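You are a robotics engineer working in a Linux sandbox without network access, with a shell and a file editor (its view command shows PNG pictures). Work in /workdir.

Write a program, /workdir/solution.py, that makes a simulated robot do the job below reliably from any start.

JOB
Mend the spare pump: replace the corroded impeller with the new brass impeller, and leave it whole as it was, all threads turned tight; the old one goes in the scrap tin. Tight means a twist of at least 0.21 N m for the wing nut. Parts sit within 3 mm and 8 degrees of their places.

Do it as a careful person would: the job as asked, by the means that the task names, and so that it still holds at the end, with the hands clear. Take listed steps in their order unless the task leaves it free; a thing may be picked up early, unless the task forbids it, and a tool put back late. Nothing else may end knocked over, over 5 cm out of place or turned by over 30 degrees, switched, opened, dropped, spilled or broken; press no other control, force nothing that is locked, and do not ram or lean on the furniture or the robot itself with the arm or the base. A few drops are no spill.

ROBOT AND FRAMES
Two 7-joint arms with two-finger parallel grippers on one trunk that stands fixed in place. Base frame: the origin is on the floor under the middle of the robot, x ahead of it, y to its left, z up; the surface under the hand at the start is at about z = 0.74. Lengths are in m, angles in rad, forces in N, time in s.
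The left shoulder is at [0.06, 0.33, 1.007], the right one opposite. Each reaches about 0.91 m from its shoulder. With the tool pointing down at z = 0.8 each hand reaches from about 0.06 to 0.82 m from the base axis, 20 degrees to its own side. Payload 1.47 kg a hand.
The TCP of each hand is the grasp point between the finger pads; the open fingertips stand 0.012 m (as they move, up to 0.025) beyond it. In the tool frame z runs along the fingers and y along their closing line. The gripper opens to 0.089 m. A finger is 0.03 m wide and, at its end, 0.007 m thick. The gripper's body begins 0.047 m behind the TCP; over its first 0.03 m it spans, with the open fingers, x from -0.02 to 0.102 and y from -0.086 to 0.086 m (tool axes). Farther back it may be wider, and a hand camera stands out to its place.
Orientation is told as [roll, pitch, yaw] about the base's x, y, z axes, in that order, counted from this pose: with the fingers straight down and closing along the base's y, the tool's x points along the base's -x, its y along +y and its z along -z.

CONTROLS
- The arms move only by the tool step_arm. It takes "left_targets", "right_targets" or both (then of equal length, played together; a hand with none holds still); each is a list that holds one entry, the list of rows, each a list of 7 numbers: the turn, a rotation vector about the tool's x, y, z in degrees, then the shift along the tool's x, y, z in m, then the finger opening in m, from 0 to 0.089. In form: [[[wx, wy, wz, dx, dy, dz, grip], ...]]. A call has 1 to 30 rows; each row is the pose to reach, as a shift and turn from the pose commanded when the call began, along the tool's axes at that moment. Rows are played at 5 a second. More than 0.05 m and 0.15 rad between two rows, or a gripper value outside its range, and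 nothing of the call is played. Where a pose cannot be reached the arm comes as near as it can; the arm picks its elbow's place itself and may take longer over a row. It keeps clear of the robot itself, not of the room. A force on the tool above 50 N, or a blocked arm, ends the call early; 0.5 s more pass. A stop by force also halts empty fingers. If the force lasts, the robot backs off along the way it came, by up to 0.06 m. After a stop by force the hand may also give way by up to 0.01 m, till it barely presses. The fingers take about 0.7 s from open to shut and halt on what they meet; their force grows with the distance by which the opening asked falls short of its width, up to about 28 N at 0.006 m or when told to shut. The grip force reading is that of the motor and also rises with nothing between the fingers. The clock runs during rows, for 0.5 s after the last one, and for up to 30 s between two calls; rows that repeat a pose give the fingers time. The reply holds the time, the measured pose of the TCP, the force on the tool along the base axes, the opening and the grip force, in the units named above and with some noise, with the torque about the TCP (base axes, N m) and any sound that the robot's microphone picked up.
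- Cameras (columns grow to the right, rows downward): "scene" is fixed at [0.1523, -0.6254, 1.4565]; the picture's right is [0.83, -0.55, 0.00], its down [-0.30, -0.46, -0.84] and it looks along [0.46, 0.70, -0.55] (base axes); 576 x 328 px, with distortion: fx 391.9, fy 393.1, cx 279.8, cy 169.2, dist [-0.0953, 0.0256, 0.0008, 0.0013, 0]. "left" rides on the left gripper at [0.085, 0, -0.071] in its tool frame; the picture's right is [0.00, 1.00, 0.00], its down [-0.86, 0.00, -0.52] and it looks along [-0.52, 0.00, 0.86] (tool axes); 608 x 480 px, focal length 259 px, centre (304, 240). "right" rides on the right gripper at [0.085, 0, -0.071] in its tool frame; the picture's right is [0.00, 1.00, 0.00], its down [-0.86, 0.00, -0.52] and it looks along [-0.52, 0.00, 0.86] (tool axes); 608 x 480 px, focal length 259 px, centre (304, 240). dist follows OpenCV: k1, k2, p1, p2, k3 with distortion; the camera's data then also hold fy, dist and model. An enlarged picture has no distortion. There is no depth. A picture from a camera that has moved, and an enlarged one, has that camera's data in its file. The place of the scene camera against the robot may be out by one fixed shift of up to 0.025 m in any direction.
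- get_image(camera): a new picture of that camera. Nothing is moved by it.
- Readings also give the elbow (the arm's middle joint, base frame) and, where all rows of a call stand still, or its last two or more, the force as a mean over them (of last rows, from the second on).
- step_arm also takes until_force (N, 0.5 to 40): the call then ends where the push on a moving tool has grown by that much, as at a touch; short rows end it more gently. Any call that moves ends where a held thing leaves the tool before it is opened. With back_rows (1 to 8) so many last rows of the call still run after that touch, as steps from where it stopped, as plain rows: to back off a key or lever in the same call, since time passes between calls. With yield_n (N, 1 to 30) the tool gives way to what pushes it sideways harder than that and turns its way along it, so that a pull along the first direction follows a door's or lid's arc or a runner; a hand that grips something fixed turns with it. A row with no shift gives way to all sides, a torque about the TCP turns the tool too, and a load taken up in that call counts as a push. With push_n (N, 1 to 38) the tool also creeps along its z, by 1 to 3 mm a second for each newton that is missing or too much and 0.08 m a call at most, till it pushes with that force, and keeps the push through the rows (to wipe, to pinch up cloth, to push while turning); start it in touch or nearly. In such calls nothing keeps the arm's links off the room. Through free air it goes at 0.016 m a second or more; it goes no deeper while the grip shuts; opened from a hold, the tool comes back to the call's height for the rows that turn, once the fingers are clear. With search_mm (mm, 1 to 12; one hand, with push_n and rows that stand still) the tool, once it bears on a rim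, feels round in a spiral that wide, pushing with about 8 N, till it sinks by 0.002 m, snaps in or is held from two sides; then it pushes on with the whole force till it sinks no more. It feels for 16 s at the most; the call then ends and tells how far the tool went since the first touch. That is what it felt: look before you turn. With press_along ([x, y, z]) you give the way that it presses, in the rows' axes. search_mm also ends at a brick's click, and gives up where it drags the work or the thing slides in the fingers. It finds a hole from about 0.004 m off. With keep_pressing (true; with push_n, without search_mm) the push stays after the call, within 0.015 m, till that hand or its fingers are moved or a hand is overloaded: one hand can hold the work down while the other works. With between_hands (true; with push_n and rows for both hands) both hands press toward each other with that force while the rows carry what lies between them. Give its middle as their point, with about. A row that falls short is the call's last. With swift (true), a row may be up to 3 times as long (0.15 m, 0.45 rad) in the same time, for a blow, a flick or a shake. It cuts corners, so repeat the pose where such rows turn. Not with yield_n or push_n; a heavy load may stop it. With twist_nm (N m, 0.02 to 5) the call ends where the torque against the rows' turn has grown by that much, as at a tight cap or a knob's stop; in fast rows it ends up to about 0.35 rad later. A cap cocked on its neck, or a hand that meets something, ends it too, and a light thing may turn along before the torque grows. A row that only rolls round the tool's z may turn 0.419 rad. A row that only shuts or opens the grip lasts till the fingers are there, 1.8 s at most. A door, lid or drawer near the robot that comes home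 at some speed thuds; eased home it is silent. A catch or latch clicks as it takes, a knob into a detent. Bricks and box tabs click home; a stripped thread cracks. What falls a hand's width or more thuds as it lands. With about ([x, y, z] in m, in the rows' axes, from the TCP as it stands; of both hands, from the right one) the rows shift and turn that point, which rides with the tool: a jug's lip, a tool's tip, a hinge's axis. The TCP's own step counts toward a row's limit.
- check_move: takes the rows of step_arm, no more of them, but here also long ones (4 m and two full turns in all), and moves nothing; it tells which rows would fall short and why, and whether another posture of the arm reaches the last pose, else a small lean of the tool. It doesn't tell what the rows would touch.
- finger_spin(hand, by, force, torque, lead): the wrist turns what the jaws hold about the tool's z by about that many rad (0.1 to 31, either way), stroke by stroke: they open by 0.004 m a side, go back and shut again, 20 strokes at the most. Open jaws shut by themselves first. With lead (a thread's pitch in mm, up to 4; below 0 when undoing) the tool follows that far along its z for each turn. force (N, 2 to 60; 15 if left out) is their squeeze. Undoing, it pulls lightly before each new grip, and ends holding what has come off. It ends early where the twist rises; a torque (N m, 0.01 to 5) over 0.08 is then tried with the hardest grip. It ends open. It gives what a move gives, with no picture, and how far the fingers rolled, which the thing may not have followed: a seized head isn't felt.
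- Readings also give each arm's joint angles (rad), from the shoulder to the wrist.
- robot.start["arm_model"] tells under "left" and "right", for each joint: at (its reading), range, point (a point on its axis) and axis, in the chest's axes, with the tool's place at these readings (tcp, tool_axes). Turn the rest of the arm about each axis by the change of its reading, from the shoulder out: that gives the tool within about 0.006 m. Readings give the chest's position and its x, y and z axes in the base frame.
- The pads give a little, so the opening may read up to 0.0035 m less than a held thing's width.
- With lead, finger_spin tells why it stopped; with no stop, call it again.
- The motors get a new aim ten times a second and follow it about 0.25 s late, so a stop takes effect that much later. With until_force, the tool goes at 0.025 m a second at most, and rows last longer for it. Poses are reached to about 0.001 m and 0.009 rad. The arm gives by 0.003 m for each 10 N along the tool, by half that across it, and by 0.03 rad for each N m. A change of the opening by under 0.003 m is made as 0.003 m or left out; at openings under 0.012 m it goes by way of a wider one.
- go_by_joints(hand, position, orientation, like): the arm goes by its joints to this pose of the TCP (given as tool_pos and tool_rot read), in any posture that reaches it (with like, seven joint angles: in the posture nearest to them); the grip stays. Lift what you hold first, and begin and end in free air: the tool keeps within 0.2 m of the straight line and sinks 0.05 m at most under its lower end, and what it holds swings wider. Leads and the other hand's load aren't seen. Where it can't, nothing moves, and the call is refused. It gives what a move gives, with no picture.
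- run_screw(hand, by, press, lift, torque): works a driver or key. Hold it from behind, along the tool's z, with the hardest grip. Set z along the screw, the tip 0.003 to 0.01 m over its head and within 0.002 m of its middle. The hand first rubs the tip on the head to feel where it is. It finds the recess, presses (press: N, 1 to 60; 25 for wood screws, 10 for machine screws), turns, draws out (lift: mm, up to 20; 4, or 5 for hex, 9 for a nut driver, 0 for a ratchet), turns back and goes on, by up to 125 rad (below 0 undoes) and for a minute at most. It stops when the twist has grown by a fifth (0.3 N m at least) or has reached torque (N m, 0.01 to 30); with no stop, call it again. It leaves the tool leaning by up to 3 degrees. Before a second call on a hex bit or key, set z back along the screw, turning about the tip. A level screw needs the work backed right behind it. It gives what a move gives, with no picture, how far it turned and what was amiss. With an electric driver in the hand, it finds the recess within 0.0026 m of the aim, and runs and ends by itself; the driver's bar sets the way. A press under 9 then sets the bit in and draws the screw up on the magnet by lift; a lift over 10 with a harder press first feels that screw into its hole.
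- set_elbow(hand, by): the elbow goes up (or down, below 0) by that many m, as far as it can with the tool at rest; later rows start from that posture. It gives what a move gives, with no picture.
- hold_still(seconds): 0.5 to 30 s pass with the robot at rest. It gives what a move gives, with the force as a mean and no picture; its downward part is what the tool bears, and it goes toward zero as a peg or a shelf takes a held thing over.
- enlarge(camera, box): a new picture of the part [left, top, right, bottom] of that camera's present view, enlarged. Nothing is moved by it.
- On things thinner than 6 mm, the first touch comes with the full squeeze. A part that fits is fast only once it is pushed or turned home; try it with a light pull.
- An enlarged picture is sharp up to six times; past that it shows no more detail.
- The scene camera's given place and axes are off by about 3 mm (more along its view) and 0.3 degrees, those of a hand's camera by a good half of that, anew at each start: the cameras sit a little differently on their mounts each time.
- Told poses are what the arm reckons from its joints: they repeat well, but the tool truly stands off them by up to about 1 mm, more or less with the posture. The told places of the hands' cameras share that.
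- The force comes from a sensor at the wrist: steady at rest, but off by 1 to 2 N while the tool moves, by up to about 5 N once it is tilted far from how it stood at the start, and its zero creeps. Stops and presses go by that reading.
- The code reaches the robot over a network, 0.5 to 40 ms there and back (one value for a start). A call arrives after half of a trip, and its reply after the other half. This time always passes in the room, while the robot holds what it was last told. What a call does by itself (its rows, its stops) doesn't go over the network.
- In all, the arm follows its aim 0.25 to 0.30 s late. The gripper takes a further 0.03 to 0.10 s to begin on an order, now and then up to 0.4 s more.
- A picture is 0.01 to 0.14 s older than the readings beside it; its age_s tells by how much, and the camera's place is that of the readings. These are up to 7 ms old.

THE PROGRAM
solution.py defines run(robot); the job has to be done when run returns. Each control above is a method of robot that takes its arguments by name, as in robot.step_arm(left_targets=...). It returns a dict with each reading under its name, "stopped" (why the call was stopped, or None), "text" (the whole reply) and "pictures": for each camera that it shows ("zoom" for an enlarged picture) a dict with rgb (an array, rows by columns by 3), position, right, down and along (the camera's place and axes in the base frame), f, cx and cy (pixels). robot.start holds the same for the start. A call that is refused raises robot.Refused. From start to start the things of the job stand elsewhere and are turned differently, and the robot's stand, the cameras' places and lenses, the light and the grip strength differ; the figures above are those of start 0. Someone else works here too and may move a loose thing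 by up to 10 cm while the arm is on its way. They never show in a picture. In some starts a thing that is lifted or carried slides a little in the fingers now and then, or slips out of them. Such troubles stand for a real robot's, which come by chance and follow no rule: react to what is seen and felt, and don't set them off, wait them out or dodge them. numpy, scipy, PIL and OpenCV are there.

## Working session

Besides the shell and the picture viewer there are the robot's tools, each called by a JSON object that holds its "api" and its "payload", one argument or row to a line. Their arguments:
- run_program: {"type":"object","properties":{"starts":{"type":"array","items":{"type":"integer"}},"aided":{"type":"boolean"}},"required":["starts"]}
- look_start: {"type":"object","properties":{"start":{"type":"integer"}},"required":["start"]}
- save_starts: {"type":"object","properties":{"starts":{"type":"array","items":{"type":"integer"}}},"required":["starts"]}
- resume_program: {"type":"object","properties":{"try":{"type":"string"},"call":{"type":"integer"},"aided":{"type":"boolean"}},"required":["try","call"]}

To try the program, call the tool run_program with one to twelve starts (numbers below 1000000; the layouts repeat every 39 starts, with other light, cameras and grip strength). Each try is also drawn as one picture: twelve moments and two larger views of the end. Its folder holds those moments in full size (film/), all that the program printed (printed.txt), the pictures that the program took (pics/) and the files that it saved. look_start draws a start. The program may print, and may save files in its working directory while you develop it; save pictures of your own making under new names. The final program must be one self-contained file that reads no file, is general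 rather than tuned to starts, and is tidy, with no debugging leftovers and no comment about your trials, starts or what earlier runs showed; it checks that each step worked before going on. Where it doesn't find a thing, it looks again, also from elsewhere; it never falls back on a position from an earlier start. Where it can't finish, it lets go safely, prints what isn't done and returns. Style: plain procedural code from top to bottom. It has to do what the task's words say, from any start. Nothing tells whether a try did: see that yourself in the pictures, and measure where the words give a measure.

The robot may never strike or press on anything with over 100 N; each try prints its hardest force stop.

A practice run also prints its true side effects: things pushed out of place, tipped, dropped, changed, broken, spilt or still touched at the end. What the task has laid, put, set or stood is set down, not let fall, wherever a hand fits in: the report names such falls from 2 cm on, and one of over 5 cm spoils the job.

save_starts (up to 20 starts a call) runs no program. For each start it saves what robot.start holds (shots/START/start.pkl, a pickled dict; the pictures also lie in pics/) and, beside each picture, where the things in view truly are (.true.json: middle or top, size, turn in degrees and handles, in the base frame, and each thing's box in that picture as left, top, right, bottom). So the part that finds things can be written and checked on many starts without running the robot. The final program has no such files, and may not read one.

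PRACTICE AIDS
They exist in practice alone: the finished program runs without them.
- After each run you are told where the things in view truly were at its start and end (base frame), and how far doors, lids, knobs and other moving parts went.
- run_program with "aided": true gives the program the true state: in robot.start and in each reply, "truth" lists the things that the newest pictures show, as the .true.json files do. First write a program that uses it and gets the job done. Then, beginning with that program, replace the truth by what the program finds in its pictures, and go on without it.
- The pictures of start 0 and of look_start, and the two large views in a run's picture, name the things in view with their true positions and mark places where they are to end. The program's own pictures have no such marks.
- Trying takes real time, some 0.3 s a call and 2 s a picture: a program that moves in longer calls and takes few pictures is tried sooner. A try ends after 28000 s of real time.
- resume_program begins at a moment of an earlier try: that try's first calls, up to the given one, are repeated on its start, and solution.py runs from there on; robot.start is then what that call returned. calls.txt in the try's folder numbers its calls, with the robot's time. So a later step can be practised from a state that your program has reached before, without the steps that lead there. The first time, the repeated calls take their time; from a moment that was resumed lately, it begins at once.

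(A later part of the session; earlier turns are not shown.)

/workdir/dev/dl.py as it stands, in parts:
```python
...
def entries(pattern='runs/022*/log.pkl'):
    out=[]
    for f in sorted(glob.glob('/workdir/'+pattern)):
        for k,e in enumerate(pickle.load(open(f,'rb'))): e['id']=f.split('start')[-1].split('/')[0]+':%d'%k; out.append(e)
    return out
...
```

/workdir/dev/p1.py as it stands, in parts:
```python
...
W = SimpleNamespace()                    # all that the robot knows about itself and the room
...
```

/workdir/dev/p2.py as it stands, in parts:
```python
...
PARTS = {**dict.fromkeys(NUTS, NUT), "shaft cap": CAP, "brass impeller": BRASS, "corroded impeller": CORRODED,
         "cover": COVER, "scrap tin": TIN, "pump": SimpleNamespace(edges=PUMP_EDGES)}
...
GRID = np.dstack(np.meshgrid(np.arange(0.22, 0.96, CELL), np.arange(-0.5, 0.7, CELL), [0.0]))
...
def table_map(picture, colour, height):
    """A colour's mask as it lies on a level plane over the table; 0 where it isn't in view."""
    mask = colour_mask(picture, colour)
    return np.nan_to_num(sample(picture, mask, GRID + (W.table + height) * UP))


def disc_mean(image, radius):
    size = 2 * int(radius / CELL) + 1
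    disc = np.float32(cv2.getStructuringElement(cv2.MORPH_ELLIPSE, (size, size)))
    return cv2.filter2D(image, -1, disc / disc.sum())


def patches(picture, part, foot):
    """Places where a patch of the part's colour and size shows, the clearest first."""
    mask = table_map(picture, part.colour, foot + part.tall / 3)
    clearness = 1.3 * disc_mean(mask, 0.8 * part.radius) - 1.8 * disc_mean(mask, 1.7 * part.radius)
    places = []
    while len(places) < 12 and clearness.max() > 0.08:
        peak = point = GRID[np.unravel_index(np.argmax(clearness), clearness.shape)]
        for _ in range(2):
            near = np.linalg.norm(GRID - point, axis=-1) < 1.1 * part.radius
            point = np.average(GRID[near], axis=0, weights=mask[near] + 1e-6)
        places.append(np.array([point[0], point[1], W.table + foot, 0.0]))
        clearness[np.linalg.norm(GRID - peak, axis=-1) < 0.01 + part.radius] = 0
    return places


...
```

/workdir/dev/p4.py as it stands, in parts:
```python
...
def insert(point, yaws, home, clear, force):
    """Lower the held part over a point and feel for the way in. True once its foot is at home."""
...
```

```bash
cd /workdir; cat dev/p4.py; cat dev/trace.py
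```

```text
# ---------------------------------------------------------------- wing nuts

def stroke(axis, yaw, rise, **options):
    """Turn the left hand round an upright axis to this yaw, rising as it goes."""
    start = W.aim["left"]
    count = int(np.ceil(max(abs(yaw - start[5]) / 0.4, abs(rise) / 0.0004)))
    poses = []
    for share in np.arange(1, count + 1) / count:
        angle = share * (yaw - start[5])
        pose = turned(raised(start, share * rise), angle)
        pose[:2] = axis[:2] + about_z(angle)[:2, :2] @ (start[:2] - axis[:2])
        poses.append(pose)
    return play("left", poses, **options)


def regrip(axis, turn, rise):
    """Let go of the wings, swing round them by half a turn and grip them again."""
    start = W.aim["left"]
    centred = np.r_[axis[:2], start[2] + rise, start[3:]]
    swing = [turned(centred, turn * k / 8) for k in range(1, 9)]
    play("left", [raised(start, rise), centred, *swing, swing[-1]], [0.0, *[WING_ROOM] * 9, 0.0])
    if abs(width("left") - NUT.width) > 0.003:
        raise Trouble("the fingers missed a wing nut's wings")


def grip_wings(name, yaw):
    """Grip a wing nut on its stud, with the hand within half a turn short of this yaw."""
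    place = find("left", name)
    pose = within_reach("left", pose_at(W.seat[name], STUD_TIP + 0.008, yaw - (yaw - place[3]) % np.pi))
    pose[2] = place[2] + NUT.grip
    grasp("left", name, pose)


def on_stud(name):
    return not holder(name) and on_pump(W.place[name]) and apart(W.place[name], W.seat[name]) < 0.005


def unscrew(name):
    """Turn a wing nut off its stud, half a turn at a time, and lift it."""
    axis = W.seat[name]
    last = easy_yaw("left", axis) + np.pi / 2
    grip_wings(name, last)
    for _ in range(24):
        before, rest = measured("left"), push("left")
        turn = last - W.aim["left"][5]
        stroke(axis, last, 0.003)
        after = measured("left")
        if after[2] - before[2] > 0.002 and push("left") - rest > -2.0:
            W.place[name][3] = last
            pulled = W.aim["left"]
            if lift("left", name, SQUARE, 8.0):
                return
            move("left", pulled)
        if turn > 3.0:
            axis[:2] += 0.4 * ((before + after)[:2] / 2 - axis[:2])
        W.place[name][2] += PITCH * turn / (2 * np.pi)
        regrip(axis, -np.pi, PITCH * turn / (2 * np.pi) - 0.003)
    raise Trouble(f"the {name} does not come off")


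def is_fast(pull):
    """Whether the gripped part stays put under a light pull."""
    start = raised(W.aim["left"], measured("left")[2] - W.aim["left"][2])
    play("left", [raised(start, pull)] * 3)
    fast = push("left") - W.free_push < -1.5
    play("left", [start])
    return fast


def tighten():
    """Turn on in small steps. True once the twist is well over what is asked."""
    for step in range(16):
        start = W.aim["left"]
        play("left", [turned(start, -0.05)] * 3)
        if abs(twist("left") - W.free_twist) > 1.8 * TIGHT:
            return True
        if step >= 7 and abs(twist("left") - W.free_twist) < 0.1:
            break
    return False


def start_thread(name, first):
    """Set a wing nut on its stud at this yaw, and turn it till it holds."""
    axis = W.seat[name]
    fetch(name)
    if insert(axis, [first], NUT_SEAT + 0.006, STUD_TIP, 6.0):
        for _ in range(4):
            stroke(axis, first - np.pi, -0.0015)
            if is_fast(0.0035):
                W.held["left"] = None
                W.place[name] = axis + [0.0, 0.0, 0.0055, 0.0]
                return
            stroke(axis, first, 0.0015)
        move("left", over("left", 0.03))
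    park("left")
    raise Trouble(f"the {name} does not take the thread")


def screw_on(name):
    """Put a wing nut on its stud and turn it down tight."""
    axis = W.seat[name]
    first = easy_yaw("left", axis) + np.pi / 2
    if on_stud(name):
        grip_wings(name, first)
    else:
        start_thread(name, first)
    place = W.place[name]
    for _ in range(24):
        if W.aim["left"][5] < first - 2.4:
            regrip(axis, np.pi, place[2] + NUT.grip - W.aim["left"][2])
        start = W.aim["left"][5]
        stopped = stroke(axis, first - np.pi, -0.001, twist_nm=0.12)
        place[2] = max(place[2] - PITCH * (start - W.aim["left"][5]) / (2 * np.pi), axis[2])
        if stopped and tighten():
            release("left", name)
            if probe("left", axis, NUT_SEAT + NUT.tall) > NUT_SEAT + NUT.tall + 0.002:
                take_off(name)
                raise Trouble(f"the {name} jammed before it was down")
            return
    raise Trouble(f"the {name} does not come tight")


# ---------------------------------------------------------------- the job

def insert(point, yaws, home, clear, force):
    """Lower the held part over a point and feel for the way in. True once its foot is at home."""
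    rise = W.held["left"].rise
    for yaw in yaws:
        above = within_reach("left", pose_at(point, clear + rise + 0.008, yaw))
        goal = within_reach("left", pose_at(point, clear + rise, yaw))
        goal[2] = W.table + home + rise - 0.006
        travel("left", above, exact=True)
        W.free_push, W.free_twist = push("left"), twist("left")
        feel("left", goal)
        if height("left") - rise > home + 0.0025:
            play("left", [W.aim["left"]] * 2, push_n=force, search_mm=5)
        if height("left") - rise < home + 0.0025:
            return True
        feel("left", np.r_[W.aim["left"][:2], above[2] + 0.015, W.aim["left"][3:]], 15.0, 0.004)
    return False


def check_hold(name):
    """Bring the held part over the pump and see whether it has slid or turned in the fingers."""
    held, pump = W.held["left"], W.place["pump"]
    travel("left", within_reach("left", pose_at(pump, CRUISE, matching_yaws(name, [0.0])[0])))
    pose = measured("left")
    seen = sight("left", name, np.r_[pose[:2], pose[2] - held.rise - 0.002, pose[5] + held.turn], 0.003, 0.005)
    if seen is None or pose[2] - seen[2] > held.rise + 0.003:
        park("left")
        raise Trouble(f"the {name} has slid in the fingers")
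    held.turn = seen[3] - pose[5]


def matching_yaws(name, nudges):
    """The tool's yaws that line the held part up with the pump."""
    period = 2 * np.pi if name == "cover" else PARTS[name].period
    yaw = W.place["pump"][3] - W.held["left"].turn
    easy = easy_yaw("left", W.place["pump"])
    yaw = easy + wrap(yaw - easy, period)
    if abs(yaw - easy) > ROLL + 0.4:
        yaw = easy + wrap(yaw - easy, PARTS[name].period)
    return [yaw + nudge for nudge in nudges]


def leave_seated(name, seat, offset=0.0):
    """Let go of a part in the pump and feel whether its top is as low as it should be."""
    pump = W.place["pump"]
    W.place[name] = np.array([pump[0], pump[1], W.table + seat, W.aim["left"][5] + W.held["left"].turn])
    release("left", name)
    top = probe("left", pump[:3] + offset * heading(W.aim["left"][5]), seat + PARTS[name].tall)
    if abs(top - seat - PARTS[name].tall) > 0.002:
        raise Trouble(f"the {name} does not sit home")


def survey():
    """Find the pump, the brass impeller and the tin; feel the pump's height; true up the camera."""
    unfold("right", rest_pose("right"), [-0.2, -0.6, 0.0, 2.2, 0.0, 1.5, 0.0])
    unfold("left", pose_at((0.56, 0.12), 0.42, 0.0), [0.4, 0.4, 0.0, 0.9, 0.0, 1.9, -2.7])
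    set_grip("left", 0.0)
    picture = look("left")
    note_clutter(picture)
    wanted = {"cover": COVER_SEAT, "brass impeller": 0.0, "scrap tin": 0.0}
    places = {name: spot("left", name, picture, foot) for name, foot in wanted.items()}
    for name, foot in wanted.items():
        W.place[name] = search("left", name, foot) if places[name] is None else places[name]
    easy = easy_yaw("left", W.place["cover"])
    tools, seen = [], []
    for yaw in (easy - np.pi / 2, easy + np.pi / 2):
        hover("left", W.place["cover"], yaws=[yaw], back=0.026)
        tools.append(axes(measured("left")))
        seen.append(sight("left", "cover", W.place["cover"], 0.015, 0.009))
        if seen[-1] is None:
            raise Trouble("the pump can't be made out")
    pump = np.mean(seen, axis=0)
    top = probe("left", pump[:3] + 0.008 * heading(W.aim["left"][5]), COVER_SEAT + COVER.tall)
    if top < 0:
        raise Trouble("the pump isn't where it was seen")
    W.table += top - COVER_SEAT - COVER.tall
    sums = np.vstack([np.c_[-tool, np.eye(3)[:, :2]] for tool in tools])
    solved = np.linalg.lstsq(sums, np.concatenate([place[:3] - (W.table + COVER_SEAT) * UP for place in seen]),
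                             rcond=None)[0]
    W.camera_shift["left"] += solved[:3]
    W.place["pump"] = np.array([solved[3], solved[4], W.table, pump[3]])
    for name in ("brass impeller", "scrap tin"):
        W.place[name][2] = W.table
    pump = W.place["pump"]
    for name, seat in (("cover", COVER_SEAT), ("shaft cap", CAP_SEAT), ("corroded impeller", IMPELLER_SEAT)):
        W.seat[name] = pump + [0.0, 0.0, seat, 0.0]
    for k, name in enumerate(NUTS):
        W.seat[name] = pump + [*STUD_CIRCLE * heading(pump[3] + k * 2 * np.pi / 3)[:2], NUT_SEAT, 0.0]
    W.place.update({name: seat.copy() for name, seat in W.seat.items()})
    W.seat["brass impeller"] = W.seat["corroded impeller"]
    choose_berth("cover", pump[:2] + BESIDE)


def take_off(name):
    """Take a part off the pump and stand it on the table."""
    if not holder(name):
        choose_berth(name, W.place["pump"][:2] + BESIDE)
    if name in NUTS and on_stud(name):
        unscrew(name)
    fetch(name)
    park("left")


def scrap(name):
    """Stand the old impeller in the tin, with whichever hand reaches that."""
    def in_tin():
        return W.place["scrap tin"] + [0.0, 0.0, TIN_FLOOR, 0.0]

    if not holder(name):
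        choose_berth(name, MIDDLE)
    if not holder(name) and on_pump(W.place[name]):
        fetch(name)
    hand = holder(name)
    if hand and grip_pose(hand, name, in_tin(), W.held[hand].hold)[1] > 0:
        park(hand)
    if not holder(name):
        place = find("left", name)
        try:
            hand, hold = carrier(name, place, in_tin())
        except Trouble:
            fetch(name)
            raise
        if hand == "right":
            find(hand, name)
        take(hand, name, hold)
    find(hand, "scrap tin")
    set_down(hand, in_tin())
    if apart(find(hand, name), W.place["scrap tin"]) > 0.04:
        raise Trouble(f"the {name} is not in the tin")
    del W.berth[name]


def fit_impeller(name):
    if not holder(name):
        choose_berth(name, MIDDLE)
    fetch(name)
    check_hold(name)
    if not insert(W.place["pump"], matching_yaws(name, (0.0, 0.1, -0.1)), IMPELLER_SEAT, CAP_SEAT + 0.012, 10.0):
        park("left")
        raise Trouble(f"the {name} does not go on the shaft")
    leave_seated(name, IMPELLER_SEAT, 0.02)


def fit_cap(name):
    fetch(name)
    if insert(W.place["pump"], [easy_yaw("left", W.place["pump"])], CAP_SEAT + 0.0015, CAP_SEAT + 0.012, 8.0):
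        for force in (16.0, 26.0):
            feel("left", raised(W.aim["left"], -0.025), force, 0.001)
            if is_fast(0.003):
                leave_seated(name, CAP_SEAT)
                return
        move("left", over("left", 0.04))
    park("left")
    raise Trouble(f"the {name} does not snap on")


def fit_cover(name):
    fetch(name)
    check_hold(name)
    if not insert(W.place["pump"], matching_yaws(name, (0.0, 0.025, -0.025)), COVER_SEAT, CAP_SEAT + CAP.tall, 10.0):
        park("left")
        raise Trouble(f"the {name} does not go over the studs")
    leave_seated(name, COVER_SEAT, 0.008)


def insist(step, *arguments):
    """Do a step, and try it again a few times if it goes wrong."""
    for tries_left in range(5, -1, -1):
        try:
            return step(*arguments)
        except (Trouble, W.robot.Refused) as trouble:
            print(f"{trouble}; " + ("trying again" if tries_left else "giving up"))
            for hand in HANDS:
                if not W.held[hand] and W.grip[hand] == 0 and width(hand) > 0.002:
                    set_grip(hand, min(width(hand) + SLACK, 0.089))
            if not tries_left:
                raise


def run(robot):
    wake(robot)
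    steps = [("find the pump, the brass impeller and the tin", survey)]
    steps += [(f"take off the {name}", take_off, name) for name in (*NUTS, "cover", "shaft cap")]
    steps += [("put the corroded impeller in the tin", scrap, "corroded impeller"),
              ("fit the brass impeller", fit_impeller, "brass impeller"),
              ("fit the shaft cap", fit_cap, "shaft cap"),
              ("fit the cover", fit_cover, "cover")]
    steps += [(f"tighten the {name}", screw_on, name) for name in NUTS]
    try:
        while steps:
            insist(*steps[0][1:])
            steps.pop(0)
        print("The pump is mended.")
    except (Trouble, robot.Refused):
        print("Not done: " + "; ".join(step[0] for step in steps))
    for hand in HANDS:
        try:
            if W.held[hand]:
                insist(park, hand)
            retire(hand)
        except (Trouble, robot.Refused) as trouble:
            print(f"The {hand} hand is not clear: {trouble}")


# ======== dev tracing (not part of the final program)
import traceback as _tb, functools as _ft
_T = SimpleNamespace(f=open('trace.txt', 'w', buffering=1), n=0, pics=0, truth=None, depth=0)
def _log(*a): print(' ' * _T.depth, *a, file=_T.f)
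def _fmt(v):
    if isinstance(v, np.ndarray): return '[' + ' '.join('%.4f' % x for x in v.ravel()[:8]) + ']'
    if isinstance(v, float): return '%.4f' % v
    if isinstance(v, (list, tuple)): return '(' + ','.join(_fmt(x) for x in v[:6]) + ')'
    if isinstance(v, (dict, SimpleNamespace)): return '.'
    return str(v)
class _Robot:
    def __init__(s, r): s.r = r; s.start = r.start; s.Refused = r.Refused
    def __getattr__(s, name):
        def call(**kw):
            _T.n += 1
            try: r = getattr(s.r, name)(**kw)
            except s.r.Refused as e:
                _log('#%d REFUSED' % _T.n, name, str(e)[:300]); raise
            if name == 'step_arm':
                h = 'left' if 'left_targets' in kw else 'right'
                old = W.reply; W.reply = r; m = measured(h); W.reply = old
                snd = [l for l in r['text'].splitlines() if l.startswith('heard')]
                _log('#%d t%.0f %s n%d' % (_T.n, r['time'], h[0], len(kw[h + '_targets'][0])), {k: v for k, v in kw.items() if 'targets' not in k} or '',
                     'p %.4f %.4f %.4f l %.3f %.3f y %.3f' % tuple(m), 'F %.1f %.1f %.1f' % tuple(r[h + '_force']), 'Mz %.2f' % r[h + '_moment'][2],
                     'w %.4f q %.1f %.1f %.2f' % (r[h + '_grip_width'], *[r[h + '_joint angles'][k] for k in (0, 2, 6)]), (r['stopped'] or '').replace('stopped in row','STOP').replace(' (%s hand)' % h,'').replace('the force on the tool changed by as','touch')[:60].split(' much')[0], *snd, *[l[:150] for l in r['text'].splitlines() if 'out of reach' in l])
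            else:
                _T.pics += 1; _T.truth = r.get('truth'); _log('#%d' % _T.n, name, kw)
            return r
        return call
def _near(place, part):
    key = {'steel': 'wing', 'dark': 'cap', 'brass': 'brass', 'green': 'corroded', 'blue': 'cover', 'red': 'tin'}[part.colour]
    c = [t for t in _T.truth or [] if key in t['name'] and 'centre' in t]
    if not c: return ''
    t = min(c, key=lambda t: apart(t['centre'], place))
    return 'TRUE %s foot %.3f yaw %.0f tilt %.0f' % (t['centre'], t['foot_top_z'][0], t['yaw'], t['tilt'])
def _wrap(name):
    f = globals()[name]
    @_ft.wraps(f)
    def g(*a, **k):
        if name != 'fit': _log('>', name, *[_fmt(x) for x in a if not callable(x)], *['%s=%s' % (x, _fmt(y)) for x, y in k.items()])
        _T.depth += 1
        try: r = f(*a, **k)
        except Exception as e:
            _log('!', name, type(e).__name__, e); raise
        finally: _T.depth -= 1
        if name == 'fit': _log('fit', _fmt(r[0]), 'score %.2f' % r[1], _near(r[0], a[1]))
        elif r is not None: _log('<', name, _fmt(r))
        return r
    globals()[name] = g
for _n in ('fit find search choose_berth probe grasp lift take set_down park carrier fetch unscrew is_fast tighten screw_on insert '
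           'leave_seated survey take_off scrap fit_impeller fit_cap fit_cover check_hold start_thread unfold recover rescue turn_up').split():
    if _n in globals(): _wrap(_n)
_insert, _set_down = insert, set_down
def _held(hand):
    if W.held[hand] and 'truth' in W.robot.start:
        m = measured(hand); look(hand, m[:3], PARTS[W.held[hand].name].radius + 0.01)
        _log('HELD', W.held[hand].name, _fmt(m), 'rise %.4f turn %.3f' % (W.held[hand].rise, W.held[hand].turn), _near(m, PARTS[W.held[hand].name]))
_travel = travel
def travel(hand, pose, grip=None, exact=False):
    _travel(hand, pose, grip, exact)
    if W.held[hand] and pose[2] < W.table + CRUISE - 0.005: _held(hand)
_run = run
def run(robot):
    try: _run(_Robot(robot))
    except Exception:
        _log(_tb.format_exc()); print(_tb.format_exc()[-600:])
    _log('END shift', _fmt(W.camera_shift['left']), 'table %.4f' % W.table)
```

```bash
cd /workdir; ls runs | tail -30; cat dev/x2.py; cat dev/dl.py; cat dev/lies.py; cat dev/ranks.py; cat dev/plan.py; cat dev/vt.py; cat dev/shim.py
```

```text
019_start3
019_start31
019_start37
019_start6
019_start7
020_start13
021_start10
021_start11
021_start15
021_start16
021_start2
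021_start23
021_start31
021_start37
021_start4
021_start6
021_start8
021_start9
022_start0
022_start1
022_start11
022_start12
022_start14
022_start18
022_start2
022_start3
022_start4
022_start7
022_start8
022_start9


import pickle
KEY = {'steel': 'wing', 'dark': 'cap', 'brass': 'brass', 'green': 'corroded', 'blue': 'cover'}
LOG = []
def truths(name):
    return [t for t in _T.truth or [] if KEY[PARTS[name].colour] in t['name'] and 'centre' in t]
def locate(name, before):
    """truth of the dropped part: the one that is not at any other known place"""
    others = [p for n, p in W.place.items() if n != name and PARTS[n] is PARTS[name]]
    for view in (None, 'scene', before[:2] + [0.05, -0.1], before[:2] + [0.05, 0.1], before[:2] + [-0.15, 0.0]):
        if isinstance(view, str): W.robot.get_image(camera='scene')
        else:
            if view is not None: hover('left', view, 0.3, back=0.04)
            look('left')
        c = [t for t in truths(name) if not any(apart(t['centre'], p) < 0.006 and abs(t['foot_top_z'][0] - p[2]) < 0.004 for p in others)]
        if c: return c[0]
def drop(name, rng, hand='left'):
    seat, berth = W.seat[name], W.berth[name]
    u = rng.random(); part = PARTS[name]
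    low = {NUT.colour: STUD_TIP, CAP.colour: CAP_SEAT + 0.012, 'green': CAP_SEAT + 0.01, 'blue': CAP_SEAT + CAP.tall}[part.colour] + part.grip + 0.012
    if u < 0.55: pt, lv = seat[:2] + rng.normal(0, 0.001, 2), rng.uniform(low, max(low, CRUISE))
    elif u < 0.8: pt, lv = seat[:2] + (berth[:2] - seat[:2]) * rng.random(), CRUISE
    else: pt, lv = berth[:2], rng.uniform(0.03, CRUISE)
    easy = easy_yaw(hand, pt)
    travel(hand, within_reach(hand, pose_at(pt, lv, easy + rng.uniform(-1.5, 1.5))))
    W.held[hand] = None
    set_grip(hand, min(0.089, width(hand) + 0.008)); W.reply = W.robot.hold_still(seconds=2.0)
    move(hand, at_least(hand, W.aim[hand], CRUISE + 0.03))
    if hand == 'right': retire(hand)
    t = locate(name, np.array(pt))
    pump = W.place['pump']
    if t is None: print(name, 'from', np.round(pt - pump[:2], 3), '%.3f' % lv, 'LOST'); return None
    c = np.array(t['centre']); W.place[name] = np.r_[c[:2], t['foot_top_z'][0], np.radians(t['yaw'])]
    print(name[:10], 'from %.3f %.3f %.3f' % (*(pt - pump[:2]), lv), '-> %.3f %.3f z %.3f' % (*(c - pump)[:2], c[2] - W.table) if False else '-> %.3f %.3f z %.3f' % (c[0] - pump[0], c[1] - pump[1], c[2] - W.table), 'tilt', t['tilt'])
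    if c[2] < W.table - 0.02 or c[0] < 0.25: return None
    hover('left', c, 0.24)
    wide = look('left'); zoom = look('left', c, part.radius + 0.012)
    LOG.append(dict(name=name, truth=t, wide=wide, zoom=zoom, table=W.table, pump=pump, places={k: v.copy() for k, v in W.place.items()}))
    pickle.dump(LOG, open('log.pkl', 'wb'))
    return t
def pick(name, t):
    part = PARTS[name]; c = np.array(t['centre']); opening = min(0.089, 2 * part.radius + 0.014)
    level = max(0.002, t['foot_top_z'][0] - W.table + 0.002)
    if t['tilt'] < 15 and part.radius > 0.02: opening, level = part.width + SLACK, level + part.grip - 0.002
    elif part is COVER: return None
    place = np.r_[c[:2], W.table + level, 0]
    for hand in HANDS:
        poses = [pose_at(c, level + 0.015 * abs(np.sin(p)), yaw, p) for yaw in W.aim[hand][5] + ROUND for p in (0, .12, .24, .36, .48, -.12, -.24)]
        pose, fault = best_pose(hand, poses, opening, obstacles(name, place))
        if fault == 0: break
    else:
        print('  no way to pick'); return None
    retire(OTHER[hand])
    travel(hand, within_reach(hand, raised(pose, 0.035)), grip=opening, exact=True)
    feel(hand, pose, step=0.003); set_grip(hand, 0.0)
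    w = width(hand)
    if w < 0.002: print('  missed'); move(hand, over(hand, 0.04)); return None
    W.held[hand] = SimpleNamespace(name=name, hold=SQUARE, turn=0.0, rise=part.grip)
    feel(hand, over(hand, 0.03), 15.0, 0.003)
    return hand
def drops(name, count, rng):
    hand = 'left'
    for k in range(count):
        t = drop(name, rng, hand)
        hand = t and pick(name, t)
        if not hand: return False
    b = W.berth[name]
    travel(hand, within_reach(hand, pose_at(b, 0.05, easy_yaw(hand, b)))); feel(hand, raised(W.aim[hand], -0.05)); W.held[hand] = None
    set_grip(hand, min(0.089, width(hand) + SLACK)); move(hand, over(hand, 0.04)); W.place[name] = np.r_[b, 0.0]
    return True
def run(robot):
    wake(_Robot(robot)); rng = np.random.default_rng(int(1e6 * robot.start['left_tool_pos'][0]))
    survey()
    for name in (*NUTS, 'cover', 'shaft cap', 'corroded impeller', 'cover2'):
        try:
            if name == 'cover': insist(take_off, name); continue
            if name == 'cover2': name = 'cover'
            choose_berth(name, W.place['pump'][:2] + BESIDE)
            if name in NUTS: unscrew(name)
            fetch(name)
            drops(name, {'cover': 2, 'shaft cap': 5, 'corroded impeller': 4}.get(name, 3), rng)
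        except (Trouble, robot.Refused) as e:
            print(name, 'trouble', str(e)[:80])
            for h in HANDS:
                W.held[h] = None; set_grip(h, min(0.089, width(h) + SLACK)); move(h, at_least(h, W.aim[h], CRUISE))
        except Exception:
            print(_tb.format_exc()[-500:]); return
import sys; sys.path.insert(0,'/workdir/dev')
from vt import *
def entries(pattern='runs/022*/log.pkl'):
    out=[]
    for f in sorted(glob.glob('/workdir/'+pattern)):
        for k,e in enumerate(pickle.load(open(f,'rb'))): e['id']=f.split('start')[-1].split('/')[0]+':%d'%k; out.append(e)
    return out
def ortho2(p,c,z,half,res,ang=0.0):
    g=np.arange(-half,half,res)+res/2; U,V=np.meshgrid(g,-g)
    X=c[0]+U*np.cos(ang)-V*np.sin(ang); Y=c[1]+U*np.sin(ang)+V*np.cos(ang)
    P=np.stack([X,Y,X*0+z],-1)-p['position']; a=P@p['along']
    return cv2.remap(p['rgb'],(p['cx']+p['f']*(P@p['right'])/a).astype('f'),(p['cy']+p['f']*(P@p['down'])/a).astype('f'),cv2.INTER_CUBIC)
def tile(e,half,n=200,turn=True):
    t=e['truth']; c=np.array(t['centre']); im=ortho2(e['zoom'] or e['wide'],c,c[2],half,2*half/n,np.radians(t['yaw'])*turn)[:n,:n].copy()
    cv2.putText(im,'%s t%d z%.3f'%(e['id'],t['tilt'],c[2]-e['table']),(2,12),0,.42,(255,0,255),1); return im
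import sys,time; sys.path.insert(0,'/workdir/dev')
from dl import *
exec(open('/workdir/dev/p1.py').read()+open('/workdir/dev/p2.py').read())
rng=np.random.default_rng(0)
for e in entries():
    t=e['truth']; part=PARTS[e['name']]; c=np.array(t['centre']); W.table=e['table']
    if sys.argv[1] not in e['name'] or e['zoom'] is None or (len(sys.argv)>2 and e['id'] not in sys.argv[2:]): continue
    high=c[2]>.84
    g=np.r_[c[:2]+rng.uniform(-.004,.004,2),W.table+(.13 if high else .002),0]
    out=[]; t0=time.time()
    for lie in (part,*part.lies):
        p,s=fit(e['zoom'],lie,g,.008+.3*part.radius,.012 if high else 0)
        out.append((s,s*len(lie.edges)**.5,p))
    k=int(np.argmax([o[1] for o in out])); p=out[k][2]
    want=0 if t['tilt']<45 else 1 if t['tilt']<150 else 2
    print('%-6s t%3d z%.3f'%(e['id'],t['tilt'],c[2]-W.table),' '.join('%.2f(%.1f)'%o[:2] for o in out),'->',k,'' if k==want else 'WRONG','err %.1f'%(1e3*apart(p,c)),'dz %.0f'%(1e3*(p[2]-t['foot_top_z'][0])),'yaw %.0f'%np.degrees(wrap(p[3]-np.radians(t['yaw']))),'%.1fs'%(time.time()-t0))
import sys,time; sys.path.insert(0,'/workdir/dev')
from dl import *
exec(open('/workdir/dev/p1.py').read()+open('/workdir/dev/p2.py').read())
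for key in ('nut','cap','imp','cover'):
  out=[]
  for e in entries():
    if key not in e['name']: continue
    t=e['truth']; part=PARTS[e['name']]; c=np.array(t['centre']); W.table=e['table']; high=c[2]>.84
    gs=patches(e['wide'],part,.13 if high else 0.0)
    gs=[g for g in gs if (apart(g,e['pump'])<.09 if high else apart(g,e['pump'])>.056)]
    d=[apart(g,c) for g in gs]; k=int(np.argmin(d)) if d else -1
    ok=d and d[k]<.008+.3*part.radius
    out.append((k if ok else 'X%s%s(t%d,%d)'%(e['id'],'H' if high else '',t['tilt'],1e3*d[k] if d else -1)))
  print(key,*out)
import sys,pickle,json,glob
sys.path.insert(0,'dev')
exec(open('dev/p1.py').read()+open('dev/p2.py').read()+open('dev/p3.py').read())
from vt import load
def setup(s):
    st=pickle.load(open('shots/%d/start.pkl'%s,'rb')); wake(SimpleNamespace(start=st))
    T={}
    for f in glob.glob('shots/%d/pics/*.true.json'%s):
        for t in json.load(open(f))['things']: T[t['name']]=t
    c=T['pump cover']['centre']; W.place['pump']=np.array([c[0]+.012,c[1],.74,np.pi])
    if 'brass impeller' in T:
        b=T['brass impeller']; W.place['brass impeller']=np.r_[b['centre'][:2],.74,np.radians(b['yaw']+90)]
    if 'scrap tin' in T:
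        b=T['scrap tin']; W.place['scrap tin']=np.r_[b.get('top',b.get('centre'))[:2],.74,np.radians(b['yaw']+90)]
    f=glob.glob('runs/*_start%d/pics/005_left.png'%s)
    if f: note_clutter(load(f[-1]))
    return bool(f)
if __name__=='__main__':
  for s in range(39):
    k=setup(s)
    if 'brass impeller' not in W.place: print(s,'unseen'); continue
    b=W.place['brass impeller']
    try:
        h,p=carrier('brass impeller',b); pose,_=grip_pose(h,'brass impeller',b,p)
        if h!='left' or any(p): print(s,k,h,p,b[:2].round(2),'yaw %.0f'%np.degrees(wrap(pose[5])),'room %.3f'%clearance(pose,.036,obstacles('brass impeller',b)))
    except Trouble as e: print(s,k,e,[round(grip_pose('left','brass impeller',b,p)[1],3) for p in HOLDS])
import pickle,sys,numpy as np,cv2,glob
def ortho(p,c,z,half,res):
    g=np.arange(-half,half,res)+res/2; X,Y=np.meshgrid(c[0]+g,c[1]-g)
    P=np.stack([X,Y,X*0+z],-1)-p['position']; a=P@p['along']
    return cv2.remap(p['rgb'],(p['cx']+p['f']*(P@p['right'])/a).astype('f'),(p['cy']+p['f']*(P@p['down'])/a).astype('f'),cv2.INTER_CUBIC)
def grid(im,half,step):
    im=im.copy(); n=im.shape[0]
    for k in np.arange(-np.floor(half/step),np.floor(half/step)+1):
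        u=int(round(n/2+k*step/half*n/2))
        if 0<=u<n: im[:,u]=im[:,u]*0.6+np.array([255,0,255])*0.4; im[u]=im[u]*0.6+np.array([255,0,255])*0.4
    return im
def sheet(ims,cols,out='/tmp/m.png'):
    ims=list(ims)
    while len(ims)%cols: ims.append(ims[0]*0)
    cv2.imwrite(out,np.vstack([np.hstack(ims[i:i+cols]) for i in range(0,len(ims),cols)])[...,::-1])
def load(f):
    import json
    j=json.load(open(f.replace('.png','.json'))); p={k:np.array(j[k]) if isinstance(j[k],list) else j[k] for k in j}
    p['rgb']=cv2.imread(f)[...,::-1].copy(); return p

_wake=wake
def wake(robot):
    robot.start['pictures']={h:dict(f=258.8,cx=304.,cy=240.,rgb=np.zeros((480,608,3))) for h in HANDS}
    _wake(robot)
```

```bash
cd /workdir; python3 dev/ranks.py; grep -c unfold runs/022*/trace.txt
```

```text
nut 0 2 2 4 0 0 0 5 2 0 8 1 2 7 0 8 1 3 0 1 0 0 0 8 0 0 1 2 0 0 0 9 0 1 1 2 0 1 0 0 1 0 0 1 1 1 2 2 1 3 1 0 1 1 10 9 X4:4(t90,17) 4 0 3 1 X7:1(t0,495) 1 1 X7:4(t0,332) 0 6 1 3 0 1 0 0 X8:6(t0,229) X8:7(t0,228) 1 3 5 0 0 1
cap 2 3 0 0 0 4 0 X18:7H(t50,33) 3 0 0 0 0 0 0 0 0 0 0 4 0 0 X8:8(t0,30) 0 0 0 X9:9(t90,-1) 0
imp 0 0 0 0 0 0 0 0 0 0 0 0 0 0 0 0 0 0 0 0 0
cover 0 0 0 0 0 0 0 0 0 0 0 0
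runs/022_start0/trace.txt:2
runs/022_start1/trace.txt:2
runs/022_start11/trace.txt:3
runs/022_start12/trace.txt:2
runs/022_start14/trace.txt:2
runs/022_start18/trace.txt:2
runs/022_start2/trace.txt:3
runs/022_start3/trace.txt:2
runs/022_start4/trace.txt:5
runs/022_start7/trace.txt:5
runs/022_start8/trace.txt:3
runs/022_start9/trace.txt:2
```

```bash
cd /workdir; cat > /tmp/t.py <<'EOF'
import sys,time; sys.path.insert(0,'/workdir/dev')
from dl import *
exec(open('/workdir/dev/p1.py').read()+open('/workdir/dev/p2.py').read())
for e in entries():
    if e['id'] in ('7:1','7:4','8:6','8:7'):
        t=e['truth']; part=PARTS[e['name']]; c=np.array(t['centre']); W.table=e['table']
        print(e['id'],c,e['pump'],e['wide']['position'])
        for g in patches(e['wide'],part,0.0): print('   ',g[:2].round(3))
        mask = table_map(e['wide'], part.colour, part.tall / 3)
        cl = 1.3 * disc_mean(mask, 0.8 * part.radius) - 1.8 * disc_mean(mask, 1.7 * part.radius)
        i=np.unravel_index(np.argmin(np.linalg.norm(GRID[...,:2]-c[:2],axis=-1)),cl.shape); print('clearness',cl[i[0]-3:i[0]+4,i[1]-3:i[1]+4].max())
EOF
python3 /tmp/t.py; grep -B3 -A6 unfold runs/022_start4/trace.txt | cut -c1-200 | sed -n 12,60p
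```

```text
7:1 [0.444 0.363 0.75 ] [ 0.62967174  0.10023725  0.73890005 -1.04287483] [0.44218139 0.36423355 1.07480896]
    [ 0.601 -0.16 ]
    [ 0.647 -0.365]
    [ 0.225 -0.168]
    [ 0.605 -0.442]
    [ 0.6   -0.396]
    [ 0.563 -0.376]
    [ 0.641 -0.306]
    [ 0.57  -0.423]
    [ 0.514 -0.373]
    [ 0.564 -0.118]
    [ 0.474 -0.36 ]
    [ 0.46  -0.309]
clearness 0.34814316
7:4 [0.382 0.296 0.75 ] [ 0.62967174  0.10023725  0.73890005 -1.04287483] [0.38038402 0.29687048 1.07490787]
    [ 0.565 -0.425]
    [ 0.348 -0.448]
    [ 0.397 -0.493]
    [ 0.419 -0.162]
    [ 0.436 -0.493]
    [ 0.513 -0.368]
    [ 0.594 -0.16 ]
    [ 0.607 -0.436]
    [ 0.567 -0.124]
    [ 0.622 -0.494]
    [0.573 0.024]
    [ 0.689 -0.37 ]
clearness 0.3032807
8:6 [0.574 0.392 0.75 ] [ 0.62999049  0.1992672   0.7393001  -1.04518581] [0.57449633 0.39300889 1.07556823]
    [ 0.704 -0.351]
    [0.568 0.002]
    [0.383 0.264]
    [ 0.522 -0.356]
    [0.593 0.017]
    [0.561 0.065]
    [ 0.719 -0.026]
    [0.719 0.157]
    [ 0.269 -0.09 ]
    [0.857 0.127]
    [ 0.882 -0.35 ]
    [0.234 0.333]
clearness 0.32868773
8:7 [0.574 0.392 0.75 ] [ 0.62999049  0.1992672   0.7393001  -1.04518581] [0.57510392 0.39346729 1.07476371]
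    [0.384 0.265]
    [0.568 0.003]
    [0.719 0.157]
    [ 0.718 -0.025]
    [0.562 0.066]
    [0.592 0.016]
    [0.23  0.332]
    [ 0.321 -0.401]
    [0.793 0.239]
    [ 0.226 -0.459]
    [0.8   0.191]
    [0.567 0.151]
clearness 0.25783378
 #152 t289 l n6  p 0.3066 0.2908 0.9500 l -0.000 -0.002 y 4.640 F -0.3 -0.2 -0.5 Mz 0.00 w 0.0145 q 1.0 -0.6 2.21 
 #153 t292 l n12  p 0.7098 0.2035 0.9509 l -0.004 -0.000 y 3.753 F -0.3 -0.2 -0.1 Mz 0.01 w 0.0145 q 2.9 -2.1 1.10 
 #154 t294 l n7  p 0.5504 0.2339 1.0995 l -0.001 0.002 y 3.754 F -0.3 -0.2 0.0 Mz 0.00 w 0.0145 q 2.2 -1.6 1.10 
 > unfold left [0.5506 0.2340 1.1001 0.0000 -0.0000 3.7541] (0.0000,0.3000,0.0000,1.4000,0.0000,1.7000)
  #155 REFUSED go_by_joints it found no way there; nothing moved
  ! unfold Refused it found no way there; nothing moved
 #156 t295 l n2  p 0.5009 0.2428 1.1004 l -0.002 -0.001 y 3.752 F -0.6 -0.3 -0.5 Mz 0.00 w 0.0145 q 1.7 -1.2 1.10 
 > unfold left [0.5015 0.2436 1.1001 0.0000 -0.0000 3.7541] (0.0000,0.3000,0.0000,1.4000,0.0000,1.7000)
  #157 go_by_joints {'hand': 'left', 'position': [0.5015427423855692, 0.2435768391556832, 1.1251000624999572], 'like': [0.0, 0.3, 0.0, 1.4, 0.0, 1.7, 1.096], 'orientation': [0.0, 0.0, -2.5291195712766
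 #158 t301 l n8  p 0.7092 0.2025 0.9513 l 0.000 -0.000 y 3.752 F -0.7 0.0 -0.6 Mz 0.01 w 0.0145 q 0.2 -0.1 0.79 
 #159 t302 l n2  p 0.7088 0.2030 0.9206 l 0.002 0.001 y 3.752 F -0.3 0.3 -1.4 Mz 0.00 w 0.0145 q 0.2 -0.1 0.78 
 #160 enlarge {'camera': 'left', 'box': [222, 222, 385, 350]}
 HELD second wing nut [0.7088 0.2030 0.9206 0.0016 0.0011 3.7522] rise 0.0130 turn 0.000 TRUE [0.709, 0.203, 0.927] foot 0.918 yaw 22 tilt 1
 #161 t304 l n1  p 0.7091 0.2029 0.9205 l 0.000 -0.000 y 3.752 F -0.4 -0.4 -0.2 Mz 0.00 w 0.0225 q 0.2 -0.1 0.78  heard: thud
```

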